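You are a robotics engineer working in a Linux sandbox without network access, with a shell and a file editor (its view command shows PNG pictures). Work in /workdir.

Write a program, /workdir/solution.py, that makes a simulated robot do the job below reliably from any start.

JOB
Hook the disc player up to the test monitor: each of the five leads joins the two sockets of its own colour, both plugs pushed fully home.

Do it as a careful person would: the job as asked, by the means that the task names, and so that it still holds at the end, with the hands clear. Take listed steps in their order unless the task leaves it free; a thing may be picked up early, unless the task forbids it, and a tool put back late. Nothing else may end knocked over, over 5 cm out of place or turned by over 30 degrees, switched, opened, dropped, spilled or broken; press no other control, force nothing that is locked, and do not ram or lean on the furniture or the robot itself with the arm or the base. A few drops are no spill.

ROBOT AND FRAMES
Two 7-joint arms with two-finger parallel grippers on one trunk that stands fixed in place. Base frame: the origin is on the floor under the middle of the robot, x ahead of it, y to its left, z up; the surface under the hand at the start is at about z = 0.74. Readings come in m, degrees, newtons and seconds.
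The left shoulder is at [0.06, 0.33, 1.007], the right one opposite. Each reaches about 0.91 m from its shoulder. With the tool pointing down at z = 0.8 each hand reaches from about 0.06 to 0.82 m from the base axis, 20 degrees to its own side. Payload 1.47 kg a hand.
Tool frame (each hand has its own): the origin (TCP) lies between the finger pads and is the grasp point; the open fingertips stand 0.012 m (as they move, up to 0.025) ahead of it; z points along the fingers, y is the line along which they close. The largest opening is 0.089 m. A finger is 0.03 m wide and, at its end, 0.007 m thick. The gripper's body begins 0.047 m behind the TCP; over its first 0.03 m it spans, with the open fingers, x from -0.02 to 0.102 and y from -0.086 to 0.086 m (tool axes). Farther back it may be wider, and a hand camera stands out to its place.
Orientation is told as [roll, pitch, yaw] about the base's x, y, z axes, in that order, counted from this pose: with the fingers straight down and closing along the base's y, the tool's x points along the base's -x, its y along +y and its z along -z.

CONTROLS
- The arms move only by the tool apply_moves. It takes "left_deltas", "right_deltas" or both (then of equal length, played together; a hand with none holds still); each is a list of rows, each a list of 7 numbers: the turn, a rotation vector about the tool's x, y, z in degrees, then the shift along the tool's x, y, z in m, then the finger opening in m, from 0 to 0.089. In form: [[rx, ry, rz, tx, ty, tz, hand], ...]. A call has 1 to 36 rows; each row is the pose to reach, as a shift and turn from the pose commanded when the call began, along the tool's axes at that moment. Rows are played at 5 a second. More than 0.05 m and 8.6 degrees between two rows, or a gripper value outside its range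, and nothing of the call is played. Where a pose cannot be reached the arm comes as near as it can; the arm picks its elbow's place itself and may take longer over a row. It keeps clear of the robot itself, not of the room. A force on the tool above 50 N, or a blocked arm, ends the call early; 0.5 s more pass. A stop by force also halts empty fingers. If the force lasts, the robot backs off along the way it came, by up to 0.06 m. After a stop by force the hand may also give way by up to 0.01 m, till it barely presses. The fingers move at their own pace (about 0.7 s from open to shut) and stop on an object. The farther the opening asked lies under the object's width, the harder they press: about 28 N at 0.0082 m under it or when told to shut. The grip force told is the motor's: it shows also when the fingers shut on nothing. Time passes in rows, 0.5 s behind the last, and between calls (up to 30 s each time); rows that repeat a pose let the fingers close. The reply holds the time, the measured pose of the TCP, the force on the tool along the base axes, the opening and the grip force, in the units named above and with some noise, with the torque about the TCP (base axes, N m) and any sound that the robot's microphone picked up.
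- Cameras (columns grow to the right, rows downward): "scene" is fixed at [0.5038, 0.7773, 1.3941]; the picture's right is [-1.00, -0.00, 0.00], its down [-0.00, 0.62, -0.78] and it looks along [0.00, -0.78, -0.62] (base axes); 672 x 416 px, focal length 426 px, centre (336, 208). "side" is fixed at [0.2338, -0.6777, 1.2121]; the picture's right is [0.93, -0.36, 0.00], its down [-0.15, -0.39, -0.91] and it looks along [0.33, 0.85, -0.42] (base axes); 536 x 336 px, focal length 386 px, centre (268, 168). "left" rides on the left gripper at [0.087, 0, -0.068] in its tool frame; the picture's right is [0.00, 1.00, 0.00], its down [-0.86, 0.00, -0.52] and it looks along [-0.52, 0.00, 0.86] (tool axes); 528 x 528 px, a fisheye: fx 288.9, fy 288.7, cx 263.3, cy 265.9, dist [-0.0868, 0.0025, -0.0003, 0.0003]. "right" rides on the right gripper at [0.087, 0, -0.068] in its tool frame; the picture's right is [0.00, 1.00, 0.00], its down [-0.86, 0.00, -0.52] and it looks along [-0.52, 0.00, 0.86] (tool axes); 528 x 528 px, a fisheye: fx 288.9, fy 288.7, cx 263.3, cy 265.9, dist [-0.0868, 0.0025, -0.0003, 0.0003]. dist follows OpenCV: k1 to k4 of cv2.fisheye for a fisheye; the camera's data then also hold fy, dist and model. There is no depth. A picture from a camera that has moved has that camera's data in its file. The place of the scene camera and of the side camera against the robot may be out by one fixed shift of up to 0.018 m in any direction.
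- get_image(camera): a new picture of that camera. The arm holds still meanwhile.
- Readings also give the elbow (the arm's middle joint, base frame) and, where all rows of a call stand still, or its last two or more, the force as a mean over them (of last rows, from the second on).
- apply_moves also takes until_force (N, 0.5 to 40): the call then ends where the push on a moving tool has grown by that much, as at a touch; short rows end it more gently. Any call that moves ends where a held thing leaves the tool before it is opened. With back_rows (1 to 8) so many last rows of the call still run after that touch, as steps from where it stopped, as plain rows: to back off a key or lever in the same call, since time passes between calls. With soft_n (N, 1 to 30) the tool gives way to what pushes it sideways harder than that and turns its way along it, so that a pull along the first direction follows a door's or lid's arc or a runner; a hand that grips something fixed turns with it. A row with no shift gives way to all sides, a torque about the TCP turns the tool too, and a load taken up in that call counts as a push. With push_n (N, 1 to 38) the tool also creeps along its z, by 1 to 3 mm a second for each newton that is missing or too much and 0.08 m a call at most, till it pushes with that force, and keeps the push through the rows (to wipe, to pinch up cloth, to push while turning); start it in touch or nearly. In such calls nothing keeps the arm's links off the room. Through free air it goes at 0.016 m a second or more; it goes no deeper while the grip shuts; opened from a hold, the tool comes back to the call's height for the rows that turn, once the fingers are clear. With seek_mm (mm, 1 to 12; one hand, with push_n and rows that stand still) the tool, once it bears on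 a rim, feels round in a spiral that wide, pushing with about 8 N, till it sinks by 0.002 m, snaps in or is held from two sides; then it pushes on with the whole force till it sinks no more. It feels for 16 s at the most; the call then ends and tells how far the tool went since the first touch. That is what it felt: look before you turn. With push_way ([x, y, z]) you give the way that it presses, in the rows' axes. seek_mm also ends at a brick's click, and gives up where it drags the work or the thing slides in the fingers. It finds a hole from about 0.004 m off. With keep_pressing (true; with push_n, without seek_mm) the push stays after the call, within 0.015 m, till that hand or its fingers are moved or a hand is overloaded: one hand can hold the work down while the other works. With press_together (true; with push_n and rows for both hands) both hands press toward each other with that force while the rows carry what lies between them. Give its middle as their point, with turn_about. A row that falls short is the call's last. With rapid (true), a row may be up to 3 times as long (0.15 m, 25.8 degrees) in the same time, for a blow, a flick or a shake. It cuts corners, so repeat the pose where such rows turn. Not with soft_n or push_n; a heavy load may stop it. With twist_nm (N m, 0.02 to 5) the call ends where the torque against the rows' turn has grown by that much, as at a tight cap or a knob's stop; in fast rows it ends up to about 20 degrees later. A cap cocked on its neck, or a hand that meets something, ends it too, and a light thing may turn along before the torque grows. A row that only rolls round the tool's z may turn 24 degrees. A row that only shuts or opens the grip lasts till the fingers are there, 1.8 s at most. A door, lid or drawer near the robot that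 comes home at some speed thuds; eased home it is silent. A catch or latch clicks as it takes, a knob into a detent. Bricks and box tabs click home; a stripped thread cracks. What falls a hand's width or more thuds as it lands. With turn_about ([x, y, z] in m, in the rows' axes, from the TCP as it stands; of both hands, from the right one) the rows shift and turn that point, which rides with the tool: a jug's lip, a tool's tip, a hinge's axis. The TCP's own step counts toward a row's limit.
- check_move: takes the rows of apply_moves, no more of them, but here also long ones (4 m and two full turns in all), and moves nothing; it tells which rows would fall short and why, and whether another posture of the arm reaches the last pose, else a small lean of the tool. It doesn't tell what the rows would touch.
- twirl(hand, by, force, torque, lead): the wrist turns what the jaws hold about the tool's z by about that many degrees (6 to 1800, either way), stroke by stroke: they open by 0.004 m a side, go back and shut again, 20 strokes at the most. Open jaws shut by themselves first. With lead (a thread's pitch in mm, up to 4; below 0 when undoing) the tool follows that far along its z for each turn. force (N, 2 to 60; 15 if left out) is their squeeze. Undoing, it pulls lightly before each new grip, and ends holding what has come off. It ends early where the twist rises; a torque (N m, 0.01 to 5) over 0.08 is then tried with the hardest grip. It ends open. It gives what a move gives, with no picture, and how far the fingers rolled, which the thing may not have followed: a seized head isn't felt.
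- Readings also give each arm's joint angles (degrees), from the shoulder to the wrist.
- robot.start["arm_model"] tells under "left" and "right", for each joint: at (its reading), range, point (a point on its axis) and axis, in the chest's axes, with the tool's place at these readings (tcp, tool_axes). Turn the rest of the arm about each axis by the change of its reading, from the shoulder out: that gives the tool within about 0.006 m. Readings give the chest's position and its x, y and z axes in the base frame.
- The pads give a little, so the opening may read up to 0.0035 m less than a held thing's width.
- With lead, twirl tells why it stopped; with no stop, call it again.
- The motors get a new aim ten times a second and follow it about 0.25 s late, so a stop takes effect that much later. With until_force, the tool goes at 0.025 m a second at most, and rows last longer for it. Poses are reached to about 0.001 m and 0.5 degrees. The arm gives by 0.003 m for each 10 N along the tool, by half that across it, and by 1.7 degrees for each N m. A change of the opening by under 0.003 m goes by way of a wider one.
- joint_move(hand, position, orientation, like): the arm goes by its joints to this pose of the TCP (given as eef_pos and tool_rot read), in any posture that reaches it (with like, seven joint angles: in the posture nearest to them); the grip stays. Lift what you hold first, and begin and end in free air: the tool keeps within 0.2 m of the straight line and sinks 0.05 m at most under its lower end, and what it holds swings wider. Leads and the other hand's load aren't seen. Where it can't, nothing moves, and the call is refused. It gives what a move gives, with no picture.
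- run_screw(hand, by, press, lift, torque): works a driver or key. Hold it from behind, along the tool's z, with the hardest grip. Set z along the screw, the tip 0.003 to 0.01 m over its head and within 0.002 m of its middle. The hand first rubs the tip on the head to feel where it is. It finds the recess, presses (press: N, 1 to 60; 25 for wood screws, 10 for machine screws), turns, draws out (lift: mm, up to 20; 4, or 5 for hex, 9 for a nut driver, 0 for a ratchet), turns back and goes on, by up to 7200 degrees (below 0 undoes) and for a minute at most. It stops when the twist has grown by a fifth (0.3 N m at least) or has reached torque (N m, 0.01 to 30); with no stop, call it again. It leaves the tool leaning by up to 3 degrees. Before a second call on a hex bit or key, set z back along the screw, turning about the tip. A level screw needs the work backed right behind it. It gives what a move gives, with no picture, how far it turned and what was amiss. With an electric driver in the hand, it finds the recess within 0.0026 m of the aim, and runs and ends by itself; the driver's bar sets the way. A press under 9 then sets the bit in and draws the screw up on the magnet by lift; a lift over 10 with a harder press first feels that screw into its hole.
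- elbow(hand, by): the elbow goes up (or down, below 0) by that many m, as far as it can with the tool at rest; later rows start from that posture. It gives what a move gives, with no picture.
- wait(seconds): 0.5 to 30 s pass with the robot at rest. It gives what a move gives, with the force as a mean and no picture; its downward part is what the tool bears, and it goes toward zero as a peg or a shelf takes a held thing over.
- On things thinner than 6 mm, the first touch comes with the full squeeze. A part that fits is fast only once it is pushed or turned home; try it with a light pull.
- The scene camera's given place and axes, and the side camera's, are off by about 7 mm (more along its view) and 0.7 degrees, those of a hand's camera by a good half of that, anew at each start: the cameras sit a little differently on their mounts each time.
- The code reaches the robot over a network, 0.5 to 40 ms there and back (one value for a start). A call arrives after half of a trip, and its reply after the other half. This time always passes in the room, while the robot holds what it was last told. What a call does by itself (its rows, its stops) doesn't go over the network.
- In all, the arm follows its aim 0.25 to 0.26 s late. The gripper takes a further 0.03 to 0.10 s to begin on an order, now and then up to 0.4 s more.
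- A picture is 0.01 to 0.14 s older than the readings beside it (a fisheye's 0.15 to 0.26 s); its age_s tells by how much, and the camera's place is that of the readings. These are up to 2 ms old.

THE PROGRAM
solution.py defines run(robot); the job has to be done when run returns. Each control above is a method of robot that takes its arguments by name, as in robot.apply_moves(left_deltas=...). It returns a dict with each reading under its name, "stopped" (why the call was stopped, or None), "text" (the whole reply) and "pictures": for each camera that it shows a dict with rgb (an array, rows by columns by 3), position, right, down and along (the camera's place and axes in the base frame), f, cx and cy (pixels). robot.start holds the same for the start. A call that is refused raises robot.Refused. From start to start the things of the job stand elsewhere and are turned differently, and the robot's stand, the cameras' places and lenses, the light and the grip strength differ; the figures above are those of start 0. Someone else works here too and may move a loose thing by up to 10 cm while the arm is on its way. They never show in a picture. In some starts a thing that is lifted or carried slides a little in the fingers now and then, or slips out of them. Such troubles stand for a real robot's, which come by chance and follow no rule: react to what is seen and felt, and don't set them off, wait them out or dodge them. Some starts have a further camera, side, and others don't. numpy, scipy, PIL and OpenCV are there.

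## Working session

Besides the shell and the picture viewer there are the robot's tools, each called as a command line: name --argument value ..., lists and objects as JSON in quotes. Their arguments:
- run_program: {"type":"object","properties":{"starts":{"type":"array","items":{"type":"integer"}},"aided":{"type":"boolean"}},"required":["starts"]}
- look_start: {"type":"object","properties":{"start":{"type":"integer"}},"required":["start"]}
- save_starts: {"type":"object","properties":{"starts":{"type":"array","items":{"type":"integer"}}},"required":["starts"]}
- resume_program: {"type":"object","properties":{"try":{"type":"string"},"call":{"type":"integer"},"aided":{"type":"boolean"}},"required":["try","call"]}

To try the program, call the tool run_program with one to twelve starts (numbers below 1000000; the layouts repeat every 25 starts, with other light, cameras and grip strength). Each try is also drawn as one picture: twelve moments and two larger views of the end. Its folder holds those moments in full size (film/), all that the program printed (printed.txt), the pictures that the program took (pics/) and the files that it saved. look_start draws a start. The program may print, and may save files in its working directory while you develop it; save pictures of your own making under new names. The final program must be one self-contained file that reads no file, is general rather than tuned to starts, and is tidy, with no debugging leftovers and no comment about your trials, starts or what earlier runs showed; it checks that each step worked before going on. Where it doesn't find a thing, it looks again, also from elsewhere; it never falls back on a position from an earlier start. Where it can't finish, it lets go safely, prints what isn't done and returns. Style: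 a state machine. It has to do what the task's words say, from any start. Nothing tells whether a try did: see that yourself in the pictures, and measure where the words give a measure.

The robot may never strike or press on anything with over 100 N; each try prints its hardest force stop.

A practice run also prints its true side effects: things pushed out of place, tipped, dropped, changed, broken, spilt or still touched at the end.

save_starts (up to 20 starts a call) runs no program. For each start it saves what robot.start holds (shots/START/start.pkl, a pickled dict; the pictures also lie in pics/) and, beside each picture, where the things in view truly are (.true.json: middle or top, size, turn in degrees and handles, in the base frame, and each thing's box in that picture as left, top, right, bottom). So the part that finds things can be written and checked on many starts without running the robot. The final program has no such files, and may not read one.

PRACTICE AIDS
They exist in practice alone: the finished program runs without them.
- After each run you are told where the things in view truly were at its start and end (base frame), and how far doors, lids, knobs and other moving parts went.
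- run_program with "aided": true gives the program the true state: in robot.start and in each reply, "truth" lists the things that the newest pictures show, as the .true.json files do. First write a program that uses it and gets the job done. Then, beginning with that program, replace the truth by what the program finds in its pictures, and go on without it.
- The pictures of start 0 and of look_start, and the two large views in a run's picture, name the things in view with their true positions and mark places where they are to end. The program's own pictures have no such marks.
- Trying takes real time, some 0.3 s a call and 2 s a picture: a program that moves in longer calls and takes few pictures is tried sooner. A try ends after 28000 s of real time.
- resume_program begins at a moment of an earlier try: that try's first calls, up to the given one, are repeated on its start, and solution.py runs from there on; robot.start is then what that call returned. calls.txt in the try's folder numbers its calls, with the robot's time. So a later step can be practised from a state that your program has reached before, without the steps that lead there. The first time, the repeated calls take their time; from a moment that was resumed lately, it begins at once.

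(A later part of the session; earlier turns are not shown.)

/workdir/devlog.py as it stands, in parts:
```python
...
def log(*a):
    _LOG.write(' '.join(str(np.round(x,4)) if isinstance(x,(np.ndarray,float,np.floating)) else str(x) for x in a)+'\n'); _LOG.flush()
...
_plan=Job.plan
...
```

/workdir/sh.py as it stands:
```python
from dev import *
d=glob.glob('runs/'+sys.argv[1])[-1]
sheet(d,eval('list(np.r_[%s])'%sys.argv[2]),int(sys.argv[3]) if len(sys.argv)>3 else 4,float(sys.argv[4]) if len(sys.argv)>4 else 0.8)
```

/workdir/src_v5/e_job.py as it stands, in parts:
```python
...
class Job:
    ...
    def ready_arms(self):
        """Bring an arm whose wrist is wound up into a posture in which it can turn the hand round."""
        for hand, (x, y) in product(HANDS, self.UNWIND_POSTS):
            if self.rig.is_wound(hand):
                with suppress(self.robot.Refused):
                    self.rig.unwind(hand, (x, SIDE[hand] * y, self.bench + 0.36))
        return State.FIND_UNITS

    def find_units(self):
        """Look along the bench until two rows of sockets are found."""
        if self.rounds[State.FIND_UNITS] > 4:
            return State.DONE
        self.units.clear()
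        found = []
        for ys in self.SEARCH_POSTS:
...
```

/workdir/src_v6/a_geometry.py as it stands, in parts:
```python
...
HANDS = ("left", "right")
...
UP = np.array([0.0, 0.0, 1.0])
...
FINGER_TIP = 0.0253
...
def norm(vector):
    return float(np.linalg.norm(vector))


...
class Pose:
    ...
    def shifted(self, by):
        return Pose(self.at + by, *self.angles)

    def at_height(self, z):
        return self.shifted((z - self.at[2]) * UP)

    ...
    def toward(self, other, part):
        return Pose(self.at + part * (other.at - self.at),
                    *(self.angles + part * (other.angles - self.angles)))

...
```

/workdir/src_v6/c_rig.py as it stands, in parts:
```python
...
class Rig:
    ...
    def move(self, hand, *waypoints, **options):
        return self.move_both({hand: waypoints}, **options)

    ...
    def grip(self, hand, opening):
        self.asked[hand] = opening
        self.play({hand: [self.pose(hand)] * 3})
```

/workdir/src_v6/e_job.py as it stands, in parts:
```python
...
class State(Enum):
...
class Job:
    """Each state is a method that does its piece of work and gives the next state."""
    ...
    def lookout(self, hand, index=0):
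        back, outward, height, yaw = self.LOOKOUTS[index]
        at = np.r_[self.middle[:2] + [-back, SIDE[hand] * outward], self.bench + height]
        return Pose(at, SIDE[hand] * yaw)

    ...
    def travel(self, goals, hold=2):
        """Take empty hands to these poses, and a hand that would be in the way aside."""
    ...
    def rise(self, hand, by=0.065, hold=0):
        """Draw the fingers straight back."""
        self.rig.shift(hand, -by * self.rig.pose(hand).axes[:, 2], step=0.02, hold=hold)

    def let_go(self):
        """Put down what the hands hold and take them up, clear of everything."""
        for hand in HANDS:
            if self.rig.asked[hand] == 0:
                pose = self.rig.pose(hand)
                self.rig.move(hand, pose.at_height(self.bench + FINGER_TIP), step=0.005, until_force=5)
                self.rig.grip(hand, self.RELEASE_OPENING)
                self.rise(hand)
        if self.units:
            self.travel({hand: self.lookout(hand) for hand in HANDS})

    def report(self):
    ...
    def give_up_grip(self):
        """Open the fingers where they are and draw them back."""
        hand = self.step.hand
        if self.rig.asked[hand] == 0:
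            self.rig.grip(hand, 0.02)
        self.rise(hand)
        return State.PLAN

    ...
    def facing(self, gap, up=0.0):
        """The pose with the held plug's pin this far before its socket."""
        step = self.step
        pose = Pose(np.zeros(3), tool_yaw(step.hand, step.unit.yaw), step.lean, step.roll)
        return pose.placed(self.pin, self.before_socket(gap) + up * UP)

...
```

View /workdir/runs/022_start139/film.png

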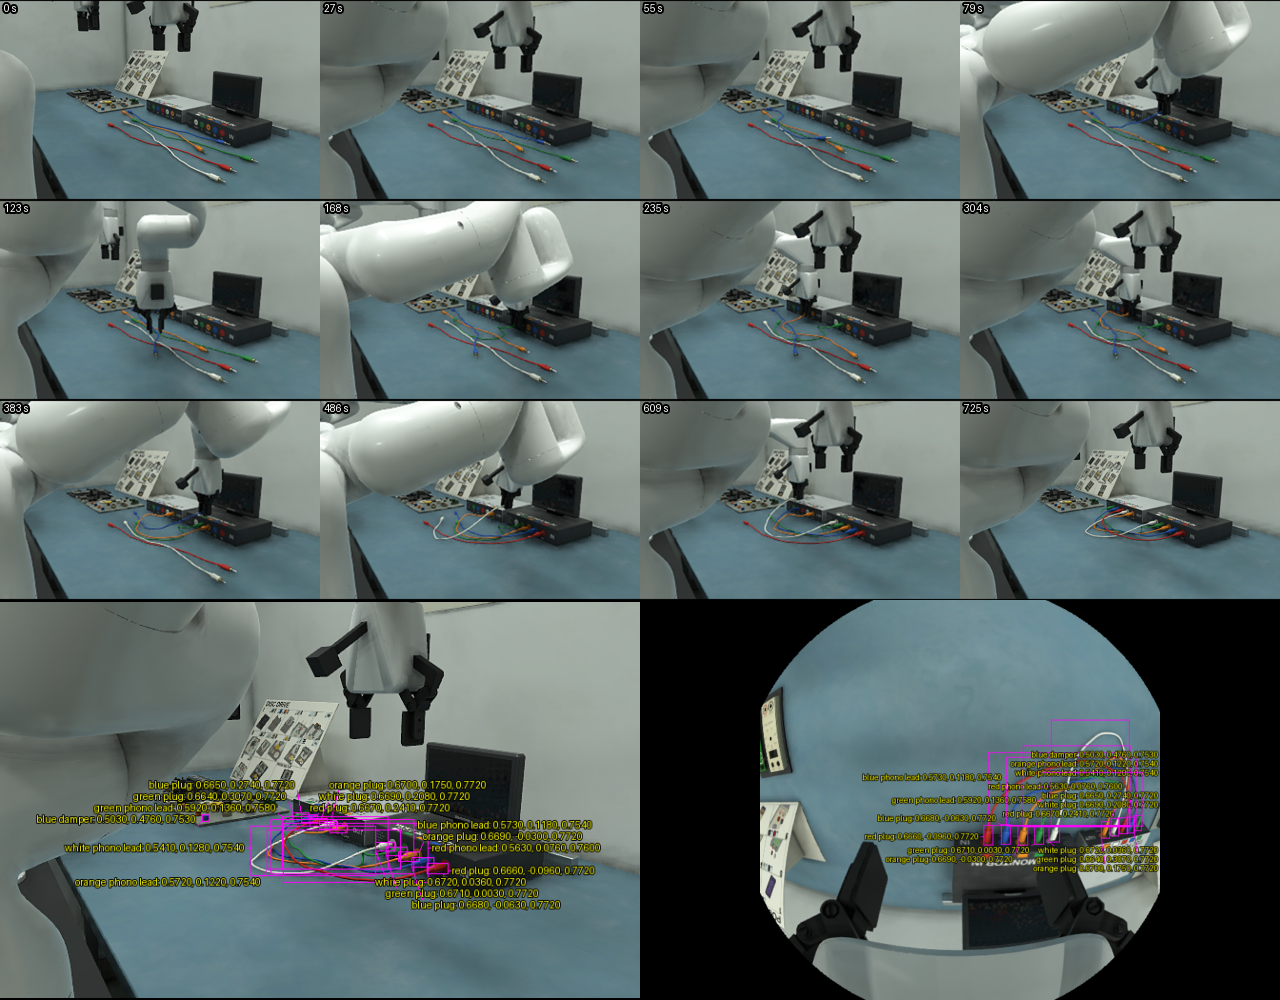

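```bash
cd /workdir; grep -hoE "stopped[^']*" runs/01[4-8]*/log.txt runs/02[02]*/log.txt | sed -E 's/[0-9.]+/N/g' | cut -c1-120 | sort | uniq -c | sort -rn | head -12; grep -ohE "heard[^']*" runs/01[4-8]*/log.txt runs/02[02]*/log.txt | sed -E 's/[0-9.]+/N/g' | cut -c1-80| sort | uniq -c | sort -rn | head; grep -c "GIVE UP carry" runs/01[4-8]*/log.txt runs/02[02]*/log.txt | grep -v ":0"; grep "unit moved" runs/01[4-8]*/log.txt runs/02[02]*/log.txt | cut -c1-140; python3 - <<'E'
import glob,re,numpy as np
for f in sorted(glob.glob('/workdir/runs/01[78]*/log.txt')+glob.glob('/workdir/runs/02[02]*/log.txt')):
    for l in open(f):
        if l.startswith('refined'):
            b=np.array(re.findall(r'\[(.*?)\]',l)[1].split(),float)
            if np.linalg.norm(b)>0.02: print(f[14:28],b.round(3))
E
```

```text
    401 stopped in row N (right hand): the force on the tool changed by as much as was asked; the commanded pose now lies on the
    360 stopped in row N (left hand): the force on the tool changed by as much as was asked; the commanded pose now lies on the 
     29 stopped in row N (right hand): it sank and bears again, or is held from two sides; the commanded pose is now the measure
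     20 stopped in row N (left hand): it sank and bears again, or is held from two sides; the commanded pose is now the measured
      5 stopped in row N (left hand): the held thing left the tool; the commanded pose is now the measured one
      1 stopped in row N (right hand): the held thing left the tool; the commanded pose is now the measured one
    591 heard: snap
      3 heard: pop
runs/015_start56/log.txt:1
runs/020_start76/log.txt:1
runs/015_start28/log.txt:unit moved [0.6889 0.2593 0.7727] [0.664  0.2116 0.7727]
```

```bash
cd /workdir; for f in $(grep -l "left the tool" runs/01[4-8]*/log.txt runs/02[02]*/log.txt); do echo $f; grep -B3 -A1 "left the tool" $f | sed -E "s/; the commanded.*//" | cut -c1-210; done; grep -B2 -A3 "heard: pop" runs/01[4-8]*/log.txt runs/02[02]*/log.txt | cut -c1-200 | head -24
```

```text
runs/014_start24/log.txt
   #22 t=72.6 apply  l n4 [0.7034, 0.2531, 0.783] [-35.3, 0.0, 100.1] F[-1.94, 0.19, 3.22] w0.0898 
   #23 t=73.9 apply  l n4 [0.7044, 0.2535, 0.783] [-35.3, 0.0, 100.1] F[-1.45, 0.36, 3.39] w0.0900 
   #24 t=75.3 apply  l n4 [0.7053, 0.2538, 0.7828] [-35.3, 0.0, 100.1] F[-5.18, -0.1, 5.56] w0.0905 
   #25 t=77.1 apply {'push_n': 4, 'push_way': [0.0002342614367337569, -0.816137567685989, 0.5778576085275483]} l n8 [0.7055, 0.2536, 0.7835] [-35.0, 0.0, 100.1] F[-0.2, -0.6, -0.3] w0.0887 ['stopped in row 7 (l
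   #26 t=79.3 apply {'push_n': 4, 'push_way': [0.0002342614367337569, -0.816137567685989, 0.5778576085275483]} l n8 [0.7058, 0.2536, 0.7849] [-34.6, -0.2, 99.9] F[-4.65, -0.57, -3.39] w0.0887 
runs/015_start56/log.txt
   #53 t=83.6 apply  l n3 [0.6635, 0.2228, 0.7715] [-13.9, 0.0, 83.5] F[-0.09, 0.05, -0.08] w0.0176 
   #54 t=85.0 apply  l n3 [0.6635, 0.2228, 0.7714] [-13.9, 0.0, 83.5] F[0.01, -0.15, -0.22] w0.0118 
STATE CARRY
   #55 t=93.8 apply {'until_force': 5} l n19 [0.6088, 0.072, 0.8528] [-1.4, -0.4, 13.0] F[0.1, -0.6, -0.1] w0.0000 ['stopped in row 14 (left hand): the held thing left the tool
GIVE UP carry+9
runs/018_start76/log.txt
   #525 t=815.2 apply {'until_force': 6} l n5 [0.5714, 0.4865, 0.7731] [-0.1, -0.1, 56.2] F[1.6, 2.8, 4.5] w0.0093 
   #526 t=816.5 apply  l n4 [0.5707, 0.4857, 0.7728] [-0.2, -0.3, 56.1] F[3.39, 1.27, 6.98] w0.0093 
   #527 t=817.3 apply  l n1 [0.5694, 0.4857, 0.7731] [-0.1, -0.2, 56.2] F[1.0, 1.4, 5.4] w0.0093 
   #528 t=818.8 apply  l n3 [0.5693, 0.4845, 0.7715] [0.2, 0.2, 56.1] F[0.84, 0.15, 4.14] w0.0000 ['stopped in row 3 (left hand): the held thing left the tool
GIVE UP take_plug+32
runs/018_start86/log.txt
   #81 t=126.5 apply {'until_force': 6} r n6 [0.613, -0.1268, 0.7734] [0.1, -11.8, -81.0] F[-1.3, -1.1, 0.8] w0.0245 
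   #82 t=127.6 apply  r n3 [0.6136, -0.1263, 0.7726] [0.1, -11.9, -81.0] F[-0.05, -0.19, -0.05] w0.0245 
   #83 t=129.4 apply  r n3 [0.6136, -0.1263, 0.7724] [0.1, -11.8, -81.0] F[0.05, 0.07, -0.08] w0.0129 
   #84 t=130.2 apply  r n6 [0.6137, -0.1261, 0.7722] [0.1, -11.8, -81.0] F[0.0, 0.0, 0.5] w0.0129 ['stopped in row 2 (right hand): the held thing left the tool
NOTE level 7.1 F0
runs/020_start132/log.txt
   #244 t=430.7 apply {'until_force': 6} l n5 [0.5355, 0.2844, 0.7904] [0.1, -0.3, 76.2] F[-0.3, 0.2, -0.1] w0.0248 
   #245 t=432.2 apply {'until_force': 6} l n5 [0.5361, 0.2837, 0.7724] [0.1, -0.3, 76.2] F[0.0, 0.2, 0.5] w0.0248 
   #246 t=433.4 apply  l n3 [0.5354, 0.2847, 0.7715] [0.1, -0.3, 76.2] F[-0.06, 0.42, -0.05] w0.0248 
   #247 t=435.6 apply  l n3 [0.5354, 0.2847, 0.7715] [0.1, -0.3, 76.2] F[0.15, -0.24, -0.09] w0.0124 ['stopped in row 3 (left hand): the held thing left the tool
   #248 t=437.4 apply  l n6 [0.5361, 0.2844, 0.7666] [-0.1, -0.4, 76.2] F[-0.84, -0.23, 5.26] w0.0127 
runs/020_start76/log.txt
   #254 t=435.8 apply  l n1 [0.5009, 0.3869, 0.7705] [0.1, -0.5, 59.7] F[-0.8, 1.1, 8.0] w0.0124 
   #255 t=436.9 apply  l n3 [0.501, 0.3868, 0.7705] [0.0, -0.5, 59.6] F[-0.94, 1.04, 8.23] w0.0124 
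STATE CARRY
   #256 t=442.8 apply {'until_force': 5} l n16 [0.5454, 0.3228, 0.8329] [0.1, 0.1, 35.0] F[0.3, -0.8, -0.4] w0.0000 ['stopped in row 7 (left hand): the held thing left the tool
GIVE UP carry+9
runs/015_start46/log.txt-NOTE no snap [1.77 1.48 2.37]
runs/015_start46/log.txt-BACK OUT insert+17
runs/015_start46/log.txt:   #326 t=607.8 apply  l n4 [0.6401, 0.1799, 0.8394] [-0.2, 0.2, 3.4] F[0.5, -0.4, 0.1] w0.0129 ['heard: pop']
runs/015_start46/log.txt-STATE LAY_DOWN
runs/015_start46/log.txt-   #327 t=617.9 apply {'until_force': 5} l n17 [0.4214, 0.1426, 0.8406] [-0.2, 0.0, 118.5] F[0.2, -0.2, -0.4] w0.0129 
runs/015_start46/log.txt-   #328 t=621.5 apply {'until_force': 4} l n15 [0.4221, 0.1424, 0.7667] [-0.2, 0.0, 118.5] F[0.1, 0.4, 1.0] w0.0129 
--
runs/015_start46/log.txt-NOTE no snap [2.   1.17 0.18]
runs/015_start46/log.txt-BACK OUT insert+17
runs/015_start46/log.txt:   #354 t=671.1 apply  l n4 [0.6354, 0.1808, 0.8411] [0.0, 0.1, 3.0] F[-0.2, 0.6, -0.2] w0.0127 ['heard: pop']
runs/015_start46/log.txt-STATE LAY_DOWN
runs/015_start46/log.txt-   #355 t=681.3 apply {'until_force': 5} l n18 [0.4074, 0.1105, 0.8416] [0.0, 0.1, 124.0] F[-0.1, 0.0, 0.1] w0.0127 
runs/015_start46/log.txt-   #356 t=685.2 apply {'until_force': 4} l n15 [0.4091, 0.1118, 0.7668] [0.0, 0.1, 123.9] F[0.2, -0.2, -0.2] w0.0127 ["stopped in row 15 (left hand): the force on the tool cha
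--
runs/015_start54/log.txt-NOTE no snap [ 0.64 -0.77  2.86]
runs/015_start54/log.txt-BACK OUT insert+17
runs/015_start54/log.txt:   #138 t=234.1 apply  l n4 [0.638, 0.083, 0.8401] [0.1, 0.1, -0.8] F[-1.5, 0.1, 0.6] w0.0129 ['heard: pop']
runs/015_start54/log.txt-STATE LAY_DOWN
runs/015_start54/log.txt-   #139 t=241.6 apply {'until_force': 5} l n12 [0.6327, 0.2535, 0.8402] [-0.1, -0.4, 79.6] F[0.3, -0.3, 0.0] w0.0129 
runs/015_start54/log.txt-   #140 t=245.1 apply {'until_force': 4} l n15 [0.6334, 0.2534, 0.768] [-0.1, -0.4, 79.5] F[-0.4, 0.6, -1.0] w0.0129 
```

```bash
cd /workdir; python3 - <<'E'
def sub(f,a,b):
    s=open(f).read(); assert s.count(a)==1,(f,a,s.count(a)); open(f,'w').write(s.replace(a,b))
sub('src/e_job.py','''        for hand in HANDS:
            if self.rig.asked[hand] == 0:
                pose = self.rig.pose(hand)
                self.rig.move(hand, pose.at_height(self.bench + FINGER_TIP), step=0.005, until_force=5)
                self.rig.grip(hand, self.RELEASE_OPENING)
                self.rise(hand)
        if self.units:
            self.travel({hand: self.lookout(hand) for hand in HANDS})
''','''        with suppress(self.robot.Refused):
            for hand in HANDS:
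                if self.rig.asked[hand] == 0:
                    pose = self.rig.pose(hand)
                    self.rig.move(hand, pose.at_height(self.bench + FINGER_TIP), step=0.005, until_force=5)
                    self.rig.grip(hand, self.RELEASE_OPENING)
                    self.rise(hand)
            if self.units:
                self.travel({hand: self.lookout(hand) for hand in HANDS})
''')
E
cat > x6.py <<'E'

import random as _rnd
_carry=Job.carry
_CAP=5000
def _dropping(s):
    n=s.rounds[State.CARRY]
    if n==1: _rnd.seed(round(s.robot.start['left_eef_pos'][0]*1e4)); s._drops={_rnd.choice([3,4]),_rnd.choice([7,8]),_rnd.choice([10,11,12])}
    if n in s._drops and not s.step.tries:
        hand=s.step.hand; now=s.rig.pose(hand)
        part=_rnd.choice([0.6,0.8,1,1]); lifted=now.shifted(0.05*UP)
        s.rig.move(hand,lifted,lifted.toward(s.facing(0.015,0.07),part),step=0.025)
        s.rig.grip(hand,0.03); s.rig.grip(hand,0.0); log('NOTE DROP',part)
        return s.give_up_grip()
    return _carry(s)
Job.carry=_dropping
def _capped(s):
    if _tm.time()-_T0>_CAP or s.rig.reading['time']-s.robot.start['time']>1400:
        print('DEV CAP'); return State.DONE
    return _plan(s)
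Job.plan=_capped
E
python3 build.py dev x6.py
```

```text
1784 lines
```

run_program --starts '[150,152,154,157,158,160,163,166]' --aided true

```text
start 150: the program ran to its end; ended at 962 s after 528 calls; force stops 0; side effects: none; picture: runs/023_start150/film.png
truly, at the start (base frame, m): red phono lead middle [0.446, 0.116, 0.744]; red plug middle [0.428, 0.367, 0.746], turned 9.0 degrees; red plug middle [0.505, -0.126, 0.747], turned 112.0 degrees; white phono lead middle [0.433, -0.009, 0.743]; white plug middle [0.412, 0.237, 0.746], turned 16.0 degrees; white plug middle [0.484, -0.252, 0.746], turned 44.0 degrees; green phono lead middle [0.487, 0.06, 0.743]; green plug middle [0.551, 0.303, 0.746], turned 1.0 degrees; green plug middle [0.433, -0.185, 0.747], turned 75.0 degrees; orange phono lead middle [0.521, 0.031, 0.744]; orange plug middle [0.486, 0.274, 0.746], turned 8.0 degrees; orange plug middle [0.581, -0.21, 0.746], turned -180.0 degrees; blue phono lead middle [0.645, 0.139, 0.743]; blue plug middle [0.632, 0.39, 0.746], turned 14.0 degrees; blue plug middle [0.662, -0.112, 0.746], turned 23.0 degrees; blue damper middle [0.503, 0.476, 0.753], turned -90.0 degrees
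truly, at the end (base frame, m): red phono lead middle [0.575, 0.059, 0.755]; red plug middle [0.678, 0.227, 0.772], turned 138.0 degrees; red plug middle [0.68, -0.111, 0.772], turned -62.0 degrees; white phono lead middle [0.554, 0.106, 0.754]; white plug middle [0.683, 0.195, 0.772], turned -96.0 degrees; white plug middle [0.684, 0.02, 0.772], turned 87.0 degrees; green phono lead middle [0.563, 0.136, 0.758]; green plug middle [0.668, 0.293, 0.772], turned 147.0 degrees; green plug middle [0.683, -0.013, 0.772], turned 86.0 degrees; orange phono lead middle [0.558, 0.054, 0.754]; orange plug middle [0.688, 0.162, 0.772], turned -85.0 degrees; orange plug middle [0.682, -0.046, 0.772], turned -48.0 degrees; blue phono lead middle [0.58, 0.092, 0.75]; blue plug middle [0.673, 0.26, 0.772], turned -84.0 degrees; blue plug middle [0.681, -0.079, 0.772], turned -91.0 degrees; blue damper middle [0.503, 0.476, 0.753], turned -90.0 degrees
All five leads are home at both ends.
sim 961.8 real 2318 {'READY_ARMS': 1, 'FIND_UNITS': 1, 'CALIBRATE': 1, 'PLAN': 25, 'TAKE_PLUG': 17, 'CARRY': 13, 'INSERT': 10, 'RELEASE': 10, 'TAKE_CABLE': 5, 'LAY_DOWN': 6, 'CHECK': 3}

start 152: the program ran to its end; ended at 1081 s after 619 calls; force stops 0; side effects: none; picture: runs/023_start152/film.png
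truly, at the start (base frame, m): red phono lead middle [0.46, -0.065, 0.743]; red plug middle [0.414, 0.183, 0.746], turned 24.0 degrees; red plug middle [0.476, -0.315, 0.746], turned 25.0 degrees; white phono lead middle [0.486, 0.022, 0.743]; white plug middle [0.469, 0.273, 0.746], turned 166.0 degrees; white plug middle [0.503, -0.229, 0.746], turned 4.0 degrees; green phono lead middle [0.517, 0.007, 0.743]; green plug middle [0.509, 0.248, 0.746], turned 146.0 degrees; green plug middle [0.537, -0.233, 0.746], turned 156.0 degrees; orange phono lead middle [0.495, -0.039, 0.745]; orange plug middle [0.535, 0.202, 0.746], turned 147.0 degrees; orange plug middle [0.514, -0.288, 0.746], turned 2.0 degrees; blue phono lead middle [0.631, 0.044, 0.743]; blue plug middle [0.611, 0.295, 0.746], turned 16.0 degrees; blue plug middle [0.657, -0.206, 0.746], turned 25.0 degrees
truly, at the end (base frame, m): red phono lead middle [0.588, -0.046, 0.758]; red plug middle [0.686, 0.126, 0.772], turned 94.0 degrees; red plug middle [0.695, -0.214, 0.772], turned -29.0 degrees; white phono lead middle [0.644, 0.054, 0.765]; white plug middle [0.693, 0.094, 0.772], turned -78.0 degrees; white plug middle [0.69, -0.082, 0.772], turned 93.0 degrees; green phono lead middle [0.576, 0.037, 0.753]; green plug middle [0.682, 0.192, 0.772], turned -138.0 degrees; green plug middle [0.691, -0.115, 0.772], turned 64.0 degrees; orange phono lead middle [0.569, -0.043, 0.753]; orange plug middle [0.697, 0.061, 0.772], turned -145.0 degrees; orange plug middle [0.692, -0.148, 0.772], turned -46.0 degrees; blue phono lead middle [0.59, -0.012, 0.752]; blue plug middle [0.686, 0.16, 0.772], turned -150.0 degrees; blue plug middle [0.693, -0.181, 0.772], turned 33.0 degrees; blue damper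 middle [0.503, 0.376, 0.753], turned -90.0 degrees
Not done: the red lead is not home in the player.
Not done: the white lead is not home in the player.
sim 1080.5 real 2834 {'READY_ARMS': 1, 'FIND_UNITS': 1, 'CALIBRATE': 1, 'PLAN': 24, 'TAKE_PLUG': 17, 'CARRY': 15, 'INSERT': 11, 'RELEASE': 16, 'LAY_DOWN': 7, 'TAKE_CABLE': 3, 'RESEAT': 6, 'CHECK': 4}

start 154: the program ran to its end; ended at 773 s after 445 calls; force stops 0; side effects: none; picture: runs/023_start154/film.png
truly, at the start (base frame, m): red phono lead middle [0.416, -0.136, 0.743]; red plug middle [0.365, 0.11, 0.746], turned 23.0 degrees; red plug middle [0.473, -0.381, 0.746], turned 27.0 degrees; white phono lead middle [0.616, -0.114, 0.744]; white plug middle [0.664, 0.132, 0.746], turned -12.0 degrees; white plug middle [0.589, -0.364, 0.746], turned 172.0 degrees; green phono lead middle [0.558, 0.055, 0.743]; green plug middle [0.569, 0.307, 0.746], turned 15.0 degrees; green plug middle [0.553, -0.196, 0.746], turned 11.0 degrees; orange phono lead middle [0.589, 0.012, 0.743]; orange plug middle [0.6, 0.263, 0.746], turned 7.0 degrees; orange plug middle [0.583, -0.24, 0.746], turned 14.0 degrees; blue phono lead middle [0.626, -0.025, 0.743]; blue plug middle [0.639, 0.224, 0.746], turned 6.0 degrees; blue plug middle [0.619, -0.275, 0.746], turned 13.0 degrees; blue damper middle [0.503, 0.376, 0.753], turned -90.0 degrees
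truly, at the end (base frame, m): red phono lead middle [0.576, -0.014, 0.761]; red plug middle [0.687, 0.148, 0.772], turned -127.0 degrees; red plug middle [0.668, -0.196, 0.772], turned 89.0 degrees; white phono lead middle [0.602, -0.02, 0.753]; white plug middle [0.687, 0.115, 0.772], turned 89.0 degrees; white plug middle [0.683, -0.065, 0.772], turned -103.0 degrees; green phono lead middle [0.574, 0.067, 0.753]; green plug middle [0.688, 0.214, 0.772], turned -143.0 degrees; green plug middle [0.679, -0.098, 0.772], turned 14.0 degrees; orange phono lead middle [0.556, -0.009, 0.754]; orange plug middle [0.686, 0.082, 0.772], turned 147.0 degrees; orange plug middle [0.676, -0.131, 0.772], turned 83.0 degrees; blue phono lead middle [0.593, 0.022, 0.753]; blue plug middle [0.688, 0.181, 0.772], turned -122.0 degrees; blue plug middle [0.672, -0.164, 0.772], turned -75.0 degrees; blue damper middle [0.503, 0.376, 0.753], turned -90.0 degrees
All five leads are home at both ends.
sim 772.9 real 1893 {'READY_ARMS': 1, 'FIND_UNITS': 1, 'CALIBRATE': 1, 'PLAN': 20, 'TAKE_PLUG': 17, 'CARRY': 13, 'INSERT': 10, 'RELEASE': 10, 'TAKE_CABLE': 2, 'LAY_DOWN': 3, 'CHECK': 1}

start 157: the program ran to its end; ended at 628 s after 366 calls; force stops 0; side effects: none; picture: runs/023_start157/film.png
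truly, at the start (base frame, m): red phono lead middle [0.513, 0.035, 0.743]; red plug middle [0.461, 0.277, 0.746], turned 164.0 degrees; red plug middle [0.575, -0.206, 0.746], turned 33.0 degrees; white phono lead middle [0.49, 0.2, 0.744]; white plug middle [0.468, 0.449, 0.746], turned 12.0 degrees; white plug middle [0.497, -0.048, 0.747], turned 83.0 degrees; green phono lead middle [0.623, 0.063, 0.743]; green plug middle [0.569, 0.305, 0.747], turned 104.0 degrees; green plug middle [0.665, -0.179, 0.746], turned 160.0 degrees; orange phono lead middle [0.586, 0.18, 0.743]; orange plug middle [0.606, 0.431, 0.746], turned 3.0 degrees; orange plug middle [0.572, -0.071, 0.746], turned 23.0 degrees; blue phono lead middle [0.625, 0.125, 0.744]; blue plug middle [0.651, 0.374, 0.746], turned 20.0 degrees; blue plug middle [0.606, -0.126, 0.746], turned 1.0 degrees
truly, at the end (base frame, m): red phono lead middle [0.584, 0.118, 0.763]; red plug middle [0.694, 0.29, 0.772], turned 90.0 degrees; red plug middle [0.673, -0.057, 0.772], turned -32.0 degrees; white phono lead middle [0.552, 0.174, 0.755]; white plug middle [0.695, 0.257, 0.772], turned 138.0 degrees; white plug middle [0.666, 0.075, 0.772], turned 94.0 degrees; green phono lead middle [0.607, 0.196, 0.759]; green plug middle [0.692, 0.356, 0.772], turned -39.0 degrees; green plug middle [0.668, 0.042, 0.772], turned 92.0 degrees; orange phono lead middle [0.56, 0.132, 0.753]; orange plug middle [0.696, 0.224, 0.772], turned 143.0 degrees; orange plug middle [0.669, 0.009, 0.772], turned 93.0 degrees; blue phono lead middle [0.592, 0.152, 0.753]; blue plug middle [0.693, 0.323, 0.772], turned 161.0 degrees; blue plug middle [0.671, -0.024, 0.772], turned 64.0 degrees; blue damper middle [0.503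, 0.526, 0.753], turned -90.0 degrees
All five leads are home at both ends.
sim 627.7 real 1690 {'READY_ARMS': 1, 'FIND_UNITS': 1, 'CALIBRATE': 1, 'PLAN': 15, 'TAKE_PLUG': 13, 'CARRY': 13, 'INSERT': 10, 'RELEASE': 10, 'TAKE_CABLE': 1, 'LAY_DOWN': 1, 'CHECK': 1}

start 158: the program ran to its end; ended at 990 s after 532 calls; force stops 0; side effects: none; picture: runs/023_start158/film.png
truly, at the start (base frame, m): red phono lead middle [0.479, -0.035, 0.744]; red plug middle [0.474, 0.21, 0.746], turned 77.0 degrees; red plug middle [0.538, -0.278, 0.746], turned 11.0 degrees; white phono lead middle [0.46, 0.106, 0.743]; white plug middle [0.422, 0.35, 0.746], turned 34.0 degrees; white plug middle [0.472, -0.134, 0.746], turned 88.0 degrees; green phono lead middle [0.541, 0.118, 0.743]; green plug middle [0.525, 0.369, 0.746], turned 21.0 degrees; green plug middle [0.562, -0.133, 0.746], turned 17.0 degrees; orange phono lead middle [0.597, 0.131, 0.743]; orange plug middle [0.595, 0.383, 0.746], turned 11.0 degrees; orange plug middle [0.604, -0.12, 0.746], turned 19.0 degrees; blue phono lead middle [0.659, 0.139, 0.743]; blue plug middle [0.674, 0.39, 0.746], turned 8.0 degrees; blue plug middle [0.648, -0.113, 0.746], turned 17.0 degrees; test monitor middle [0.79, -0.038, 0.844], turned -88.0 degrees
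truly, at the end (base frame, m): red phono lead middle [0.599, 0.071, 0.759]; red plug middle [0.702, 0.24, 0.772], turned -156.0 degrees; red plug middle [0.694, -0.107, 0.772], turned -54.0 degrees; white phono lead middle [0.564, 0.123, 0.752]; white plug middle [0.692, 0.231, 0.748], turned 49.0 degrees; white plug middle [0.689, 0.025, 0.772], turned 82.0 degrees; green phono lead middle [0.588, 0.154, 0.755]; green plug middle [0.702, 0.306, 0.772], turned 91.0 degrees; green plug middle [0.691, -0.008, 0.772], turned 90.0 degrees; orange phono lead middle [0.57, 0.098, 0.749]; orange plug middle [0.701, 0.174, 0.772], turned 177.0 degrees; orange plug middle [0.674, -0.059, 0.747], turned -166.0 degrees; blue phono lead middle [0.6, 0.112, 0.75]; blue plug middle [0.702, 0.273, 0.772], turned -168.0 degrees; blue plug middle [0.692, -0.074, 0.771], turned 41.0 degrees; blue damper middle [0.503, 0.476, 0.753], turned -90.0 degrees
Not done: the orange lead is not home in the monitor.
Not done: the white lead is not home in the player.
sim 989.6 real 2302 {'READY_ARMS': 1, 'FIND_UNITS': 1, 'CALIBRATE': 1, 'PLAN': 30, 'TAKE_PLUG': 24, 'CARRY': 10, 'INSERT': 8, 'RELEASE': 8, 'LAY_DOWN': 3, 'TAKE_CABLE': 2, 'CHECK': 4}

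start 160: the program ran to its end; ended at 599 s after 351 calls; force stops 0; side effects: none; picture: runs/023_start160/film.png
truly, at the start (base frame, m): red phono lead middle [0.43, 0.064, 0.743]; red plug middle [0.429, 0.314, 0.746], turned 9.0 degrees; red plug middle [0.445, -0.187, 0.746], turned 19.0 degrees; white phono lead middle [0.438, 0.029, 0.744]; white plug middle [0.496, 0.273, 0.746], turned 169.0 degrees; white plug middle [0.398, -0.219, 0.746], turned 1.0 degrees; green phono lead middle [0.572, 0.026, 0.743]; green plug middle [0.559, 0.277, 0.746], turned 18.0 degrees; green plug middle [0.59, -0.225, 0.746], turned 14.0 degrees; orange phono lead middle [0.591, 0.149, 0.743]; orange plug middle [0.583, 0.401, 0.746], turned 12.0 degrees; orange plug middle [0.603, -0.102, 0.746], turned 21.0 degrees; blue phono lead middle [0.639, 0.087, 0.743]; blue plug middle [0.628, 0.338, 0.746], turned 14.0 degrees; blue plug middle [0.655, -0.164, 0.746], turned 23.0 degrees; blue damper middle [0.503, 0.476, 0.753], turned -90.0 degrees
truly, at the end (base frame, m): red phono lead middle [0.572, 0.068, 0.761]; red plug middle [0.663, 0.236, 0.772], turned 121.0 degrees; red plug middle [0.683, -0.104, 0.772], turned -62.0 degrees; white phono lead middle [0.543, 0.12, 0.754]; white plug middle [0.661, 0.203, 0.772], turned -93.0 degrees; white plug middle [0.682, 0.028, 0.772], turned -88.0 degrees; green phono lead middle [0.566, 0.14, 0.753]; green plug middle [0.665, 0.302, 0.772], turned 96.0 degrees; green plug middle [0.683, -0.005, 0.772], turned 89.0 degrees; orange phono lead middle [0.552, 0.092, 0.754]; orange plug middle [0.66, 0.17, 0.772], turned -171.0 degrees; orange plug middle [0.683, -0.038, 0.772], turned 26.0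 degrees; blue phono lead middle [0.575, 0.102, 0.753]; blue plug middle [0.664, 0.269, 0.772], turned 88.0 degrees; blue plug middle [0.683, -0.071, 0.772], turned 90.0 degrees; blue damper middle [0.503, 0.476, 0.753], turned -90.0 degrees
All five leads are home at both ends.
sim 598.5 real 1461 {'READY_ARMS': 1, 'FIND_UNITS': 1, 'CALIBRATE': 1, 'PLAN': 14, 'TAKE_PLUG': 13, 'CARRY': 13, 'INSERT': 10, 'RELEASE': 10, 'CHECK': 1}

start 163: the program ran to its end; ended at 600 s after 353 calls; force stops 0; side effects: none; picture: runs/023_start163/film.png
truly, at the start (base frame, m): red phono lead middle [0.437, -0.117, 0.743]; red plug middle [0.397, 0.131, 0.746], turned 21.0 degrees; red plug middle [0.482, -0.365, 0.746], turned 25.0 degrees; white phono lead middle [0.491, 0.038, 0.743]; white plug middle [0.497, 0.289, 0.746], turned 18.0 degrees; white plug middle [0.491, -0.214, 0.746], turned 14.0 degrees; green phono lead middle [0.557, -0.101, 0.743]; green plug middle [0.537, 0.149, 0.746], turned 13.0 degrees; green plug middle [0.581, -0.351, 0.746], turned 18.0 degrees; orange phono lead middle [0.59, -0.072, 0.744]; orange plug middle [0.584, 0.178, 0.746], turned 14.0 degrees; orange plug middle [0.543, -0.317, 0.746], turned 38.0 degrees; blue phono lead middle [0.665, -0.039, 0.743]; blue plug middle [0.647, 0.212, 0.746], turned 16.0 degrees; blue plug middle [0.689, -0.29, 0.746], turned 25.0 degrees; blue damper middle [0.503, 0.376, 0.753], turned -90.0 degrees
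truly, at the end (base frame, m): red phono lead middle [0.598, -0.031, 0.763]; red plug middle [0.693, 0.145, 0.772], turned -97.0 degrees; red plug middle [0.702, -0.206, 0.772], turned -68.0 degrees; white phono lead middle [0.57, 0.025, 0.755]; white plug middle [0.695, 0.112, 0.772], turned -134.0 degrees; white plug middle [0.702, -0.074, 0.772], turned -50.0 degrees; green phono lead middle [0.587, 0.05, 0.756]; green plug middle [0.688, 0.211, 0.772], turned -106.0 degrees; green plug middle [0.701, -0.107, 0.772], turned 43.0 degrees; orange phono lead middle [0.583, -0.039, 0.754]; orange plug middle [0.697, 0.079, 0.772], turned 94.0 degrees; orange plug middle [0.702, -0.14, 0.772], turned 85.0 degrees; blue phono lead middle [0.599, 0.001, 0.753]; blue plug middle [0.691, 0.178, 0.772], turned -98.0 degrees; blue plug middle [0.702, -0.173, 0.772], turned -89.0 degrees; blue damper middle [0.503, 0.376, 0.753], turned -90.0 degrees
All five leads are home at both ends.
sim 600.1 real 1527 {'READY_ARMS': 1, 'FIND_UNITS': 1, 'CALIBRATE': 1, 'PLAN': 14, 'TAKE_PLUG': 13, 'CARRY': 13, 'INSERT': 10, 'RELEASE': 10, 'CHECK': 1}

start 166: the program ran to its end; ended at 756 s after 440 calls; force stops 0; side effects: none; picture: runs/023_start166/film.png
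truly, at the start (base frame, m): red phono lead middle [0.422, -0.021, 0.743]; red plug middle [0.442, 0.229, 0.746], turned 7.0 degrees; red plug middle [0.407, -0.272, 0.746], turned 11.0 degrees; white phono lead middle [0.476, 0.075, 0.743]; white plug middle [0.462, 0.326, 0.746], turned 18.0 degrees; white plug middle [0.496, -0.176, 0.746], turned 14.0 degrees; green phono lead middle [0.588, -0.021, 0.743]; green plug middle [0.571, 0.23, 0.746], turned 89.0 degrees; green plug middle [0.61, -0.272, 0.746], turned 15.0 degrees; orange phono lead middle [0.561, 0.052, 0.743]; orange plug middle [0.594, 0.301, 0.746], turned 0.0 degrees; orange plug middle [0.533, -0.198, 0.746], turned 10.0 degrees; blue phono lead middle [0.637, 0.072, 0.743]; blue plug middle [0.64, 0.324, 0.746], turned 11.0 degrees; blue plug middle [0.639, -0.179, 0.746], turned 20.0 degrees
truly, at the end (base frame, m): red phono lead middle [0.556, 0.037, 0.758]; red plug middle [0.659, 0.195, 0.772], turned 157.0 degrees; red plug middle [0.662, -0.14, 0.772], turned -104.0 degrees; white phono lead middle [0.546, 0.059, 0.752]; white plug middle [0.658, 0.162, 0.772], turned -146.0 degrees; white plug middle [0.685, -0.011, 0.772], turned -29.0 degrees; green phono lead middle [0.566, 0.128, 0.756]; green plug middle [0.66, 0.261, 0.772], turned 89.0 degrees; green plug middle [0.679, -0.043, 0.772], turned 81.0 degrees; orange phono lead middle [0.543, 0.048, 0.754]; orange plug middle [0.657, 0.129, 0.772], turned -89.0 degrees; orange plug middle [0.673, -0.075, 0.772], turned -100.0 degrees; blue phono lead middle [0.563, 0.069, 0.751]; blue plug middle [0.66, 0.228, 0.772], turned -92.0 degrees; blue plug middle [0.667, -0.108, 0.772], turned -99.0 degrees; blue damper middle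 [0.503, 0.426, 0.753], turned -90.0 degrees
All five leads are home at both ends.
sim 756.3 real 1900 {'READY_ARMS': 1, 'FIND_UNITS': 1, 'CALIBRATE': 1, 'PLAN': 21, 'TAKE_PLUG': 19, 'CARRY': 13, 'INSERT': 10, 'RELEASE': 10, 'LAY_DOWN': 2, 'TAKE_CABLE': 1, 'CHECK': 1}
```

```bash
cd /workdir; python3 lg.py 023_start152 | sed -E 's/<NOTE no snap [^>]*>/ns/g; s/ -?0\.000//g' | cut -c1-330; echo; python3 lg.py 023_start158 | sed -E 's/ -?0\.000//g' | cut -c1-170
```

```text
#21 v13 blue l 0.613 0.293 0.746 96 (25,046,) L0.4F6 v15 d6 seat -1.05/0.96
#48 v18 blue r 0.661 -0.208 0.746 -72 (25,046,) L1.7F6 v20 d6 seat -1.3/0.95
#77 v23 green r 0.538 -0.229 0.746 -102 (25,046,) L-0.0F6 v25 d5 seat -0.45/0.96
#103 v28 white l 0.469 0.277 0.746 90 (25,046,) L0.2F6 (thud) <NOTE DROP 1 #118 v29> <GIVE UP _dropping+8 #118 v29>
#121 v31 white r 0.499 -0.231 0.746 -96 (25,046,) L2.5F13 LAY_DOWN miss1@v35 miss1@v37 miss1@v39
#146 v39 orange r 0.505 -0.289 0.746 -90 (25,046,) L0.2F6 v41 d7 seat 0.46/0.96 miss1@v44 miss1@v46 miss1@v48
#179 v48 orange l 0.545 0.229 0.746 72 (25,046,) L0.1F7 v50 d7 seat -0.12/0.97 miss1@v53 miss1@v55 miss1@v57
#214 v57 white r 0.497 -0.235 0.746 -84 (25,046,) L1.6F12 (thud) <NOTE DROP 1 #230 v58> <GIVE UP _dropping+8 #230 v58> miss2@v60 miss1@v62 miss1@v64
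#240 v64 white l 0.535 0.112 0.744 23 CABLE TO 0.546 0.187 94 LAY_DOWN
#254 v67 white l 0.611 0.184 0.744 109 CABLE TO 0.492 0.259 109 LAY_DOWN
#268 v70 white l 0.487 0.264 0.744 140 CABLE TO 0.355 0.309 140 LAY_DOWN
#282 v73 white r 0.415 0.275 0.746 -36 TO 0.380 0.273 (25,046,) L4.3F9 LAY_DOWN
#300 v76 green l 0.517 0.285 0.746 84 (25,046,) L-0.1F8 v78 d6 seat -0.14/0.97
#327 v81 white l 0.387 0.275 0.746 -12 (25,046,) L0.2F7 (thud) <NOTE DROP 1 #342 v82> <GIVE UP _dropping+8 #342 v82>
#345 v84 white r 0.615 0.113 0.746 -102 TO 0.610 -0.007 (25,046,) L-0.1F4 LAY_DOWN
#368 v88 white l 0.611 -0.003 0.746 18 (25,046,) L0.2F6 v90 d-2 d-1 !STOP(#389) <NOTE sought [ 5.5669 -0.312   0.9445] #389 v90> d6 seat -0.61/0.97
#398 v93 red l 0.442 0.184 0.746 96 (25,046,) L0.1F6 v95 d7 ns ns ns seat 3.15/0.97 RESEAT seat 2.89/0.97
#442 v100 red r 0.476 -0.271 0.746 -90 (25,046,) L0.1F7 v102 d6 seat 0.19/0.97 CHECK seat 3.06/0.97 seat -0.65/0.96 seat -2.05/0.75 seat 0.64/0.86 seat 4.63/0.92 seat 0.11/0.96 seat 0.87/0.95 seat -0.09/0.97 seat 0.34/0.96 seat -157.32/0.0 seat -1.77/0.71 RESEAT seat 0.08/0.96 RESEAT seat 2.48/0.98 CHECK seat 2.98/0.97 seat -0.8
#556 v129 white r 0.563 -0.018 0.746 -96 (25,046,) L5.6F14 v131 d-2 d-2 <NOTE sought [-2.1357 -2.3449  5.2063] #579 v131> d-2 <BACK OUT insert+17 #581 v131> LAY_DOWN
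#589 v133 white r 0.443 -0.017 0.746 -156 (25,046,) L0.2F7 v135 d6 seat 0.57/0.97 CHECK seat 3.29/0.97 seat -0.72/0.96 seat 0.42/0.96 seat 0.48/0.96 seat 3.34/0.94 seat -0.52/0.97 seat 0.77/0.95 seat 0.45/0.96 seat -0.21/0.97 seat -0.79/0.96


#23 v13 blue l 0.676 0.386 0.747 84 (25,046,) L-0.3F4 v15 d6 seat -0.75/0.96
#49 v18 orange l 0.596 0.382 0.747 90 (25,046,) L0.0F4 v20 d7 seat -0.38/0.97
#76 v23 blue r 0.651 -0.116 0.747 -78 (25,046,) L1.2F6 v25 d7 seat -1.07/0.95
#103 v28 orange r 0.609 -0.140 0.747 -90 (25,046,) L-0.4F5 <NOTE DROP 0.8 #118 v29> <GIVE UP _dropping+8 #118 v29>
#121 v31 green r 0.565 -0.128 0.747 -78 10 (25,046,) L-0.3F4 v33 d7 seat -0.63/0.97
#148 v36 green l 0.524 0.382 0.747 90 (25,046,) L-0.2F5 v38 d5 seat -0.35/0.96
#175 v41 red l 0.474 0.206 0.747 78 (25,046,) L-0.1F5 v43 d5 seat -0.76/0.97
#203 v46 white l 0.420 0.354 0.747 96 (25,046,) L-0.6F10 (thud) <NOTE DROP 1 #218 v47> <GIVE UP _dropping+8 #218 v47>
#221 v49 white r 0.478 -0.136 0.747 -108 8 10 (18,067,) L4.7F12 v51 d9 seat 1.21/0.96
#250 v54 orange r 0.674 -0.080 0.747 -24 COVERED TO 0.639 -0.135 -83 (25,046,) L0.6F7 LAY_DOWN miss1@v58
#272 v60 white l 0.658 0.050 0.747 6 COVERED TO 0.434 0.047 140 <NOTE phantom #275 v61> miss1@v63 miss1@v65 miss1@v67
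#283 v67 white l 0.554 0.058 0.747 162 <NOTE phantom #288 v68> miss1@v70 miss1@v72 miss1@v74
#296 v74 white l 0.516 0.086 0.747 144 <NOTE phantom #301 v75> miss1@v77 miss1@v79 miss1@v81
#310 v81 orange r 0.672 -0.078 0.747 -42 COVERED TO 0.630 -0.125 -84 (25,046,) L0.8F6 <GIVE UP take_plug+32 #322 v82> miss2@v84 miss1@v86 miss1@v88
#331 v88 red r 0.492 -0.122 0.747 -84 (25,046,) L-0.2F7 v90 d7 seat -0.18/0.96 miss1@v93
#361 v95 white l 0.596 0.045 0.747 -180 COVERED TO 0.454 0.096 140 <NOTE phantom #366 v97> miss1@v99 miss1@v101 miss1@v103
#374 v103 white l 0.649 0.562 0.744 161 CABLE TO 0.638 0.340 81 <GIVE UP take_cable+11 #377 v104>
#380 v106 orange r 0.568 0.029 0.747 -36 COVERED TO 0.532 -0.006 -111 (21,046,) <GIVE UP take_plug+27 #389 v108> !STOP(#390) miss2@v110 miss1@v112 miss1@v114 CHECK seat 1
#410 v122 white r 0.536 0.058 0.747 -42 TO 0.445 0.100 <NOTE phantom #414 v123> miss2@v125
#419 v127 white l 0.662 0.050 0.747 6 COVERED TO 0.454 0.097 140 <NOTE phantom #422 v128> miss1@v130 miss1@v132 miss1@v134 CHECK seat 1.63/0.95 seat -0.41/0.96 seat 0.04/
#439 v140 white r 0.538 0.056 0.747 -42 TO 0.435 0.060 <NOTE phantom #442 v141> miss1@v143
#447 v145 white l 0.658 0.050 0.747 6 COVERED TO 0.454 0.097 140 <NOTE phantom #450 v146> miss1@v148 miss1@v150 miss1@v152
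#458 v152 orange r 0.678 -0.074 0.747 -30 COVERED TO 0.640 -0.165 -83 (25,046,) L3.4F7 <GIVE UP take_plug+32 #470 v153> miss1@v155 miss2@v157 miss2@v159
#479 v159 orange r 0.508 0.135 0.744 -90 CABLE TO 0.381 0.194 -90 LAY_DOWN
#496 v162 orange r 0.674 -0.050 0.747 -36 COVERED TO 0.551 -0.045 -102 (21,046,) L-0.3F4 LAY_DOWN
#512 v165 orange r 0.676 -0.056 0.747 -30 COVERED TO 0.640 -0.165 -83 (21,046,) <GIVE UP take_plug+27 #518 v166> CHECK seat 1.25/0.95 seat 0.01/0.96 seat 0.37/0.96 seat 0
```

```bash
cd /workdir; python3 sh.py 023_start158 47,48,30,57,163,164 3 0.8; cp v/a.png v/b.png; python3 sh.py 023_start152 87,90,91,95,96,104 3 0.8
```

```text
(no output)
```

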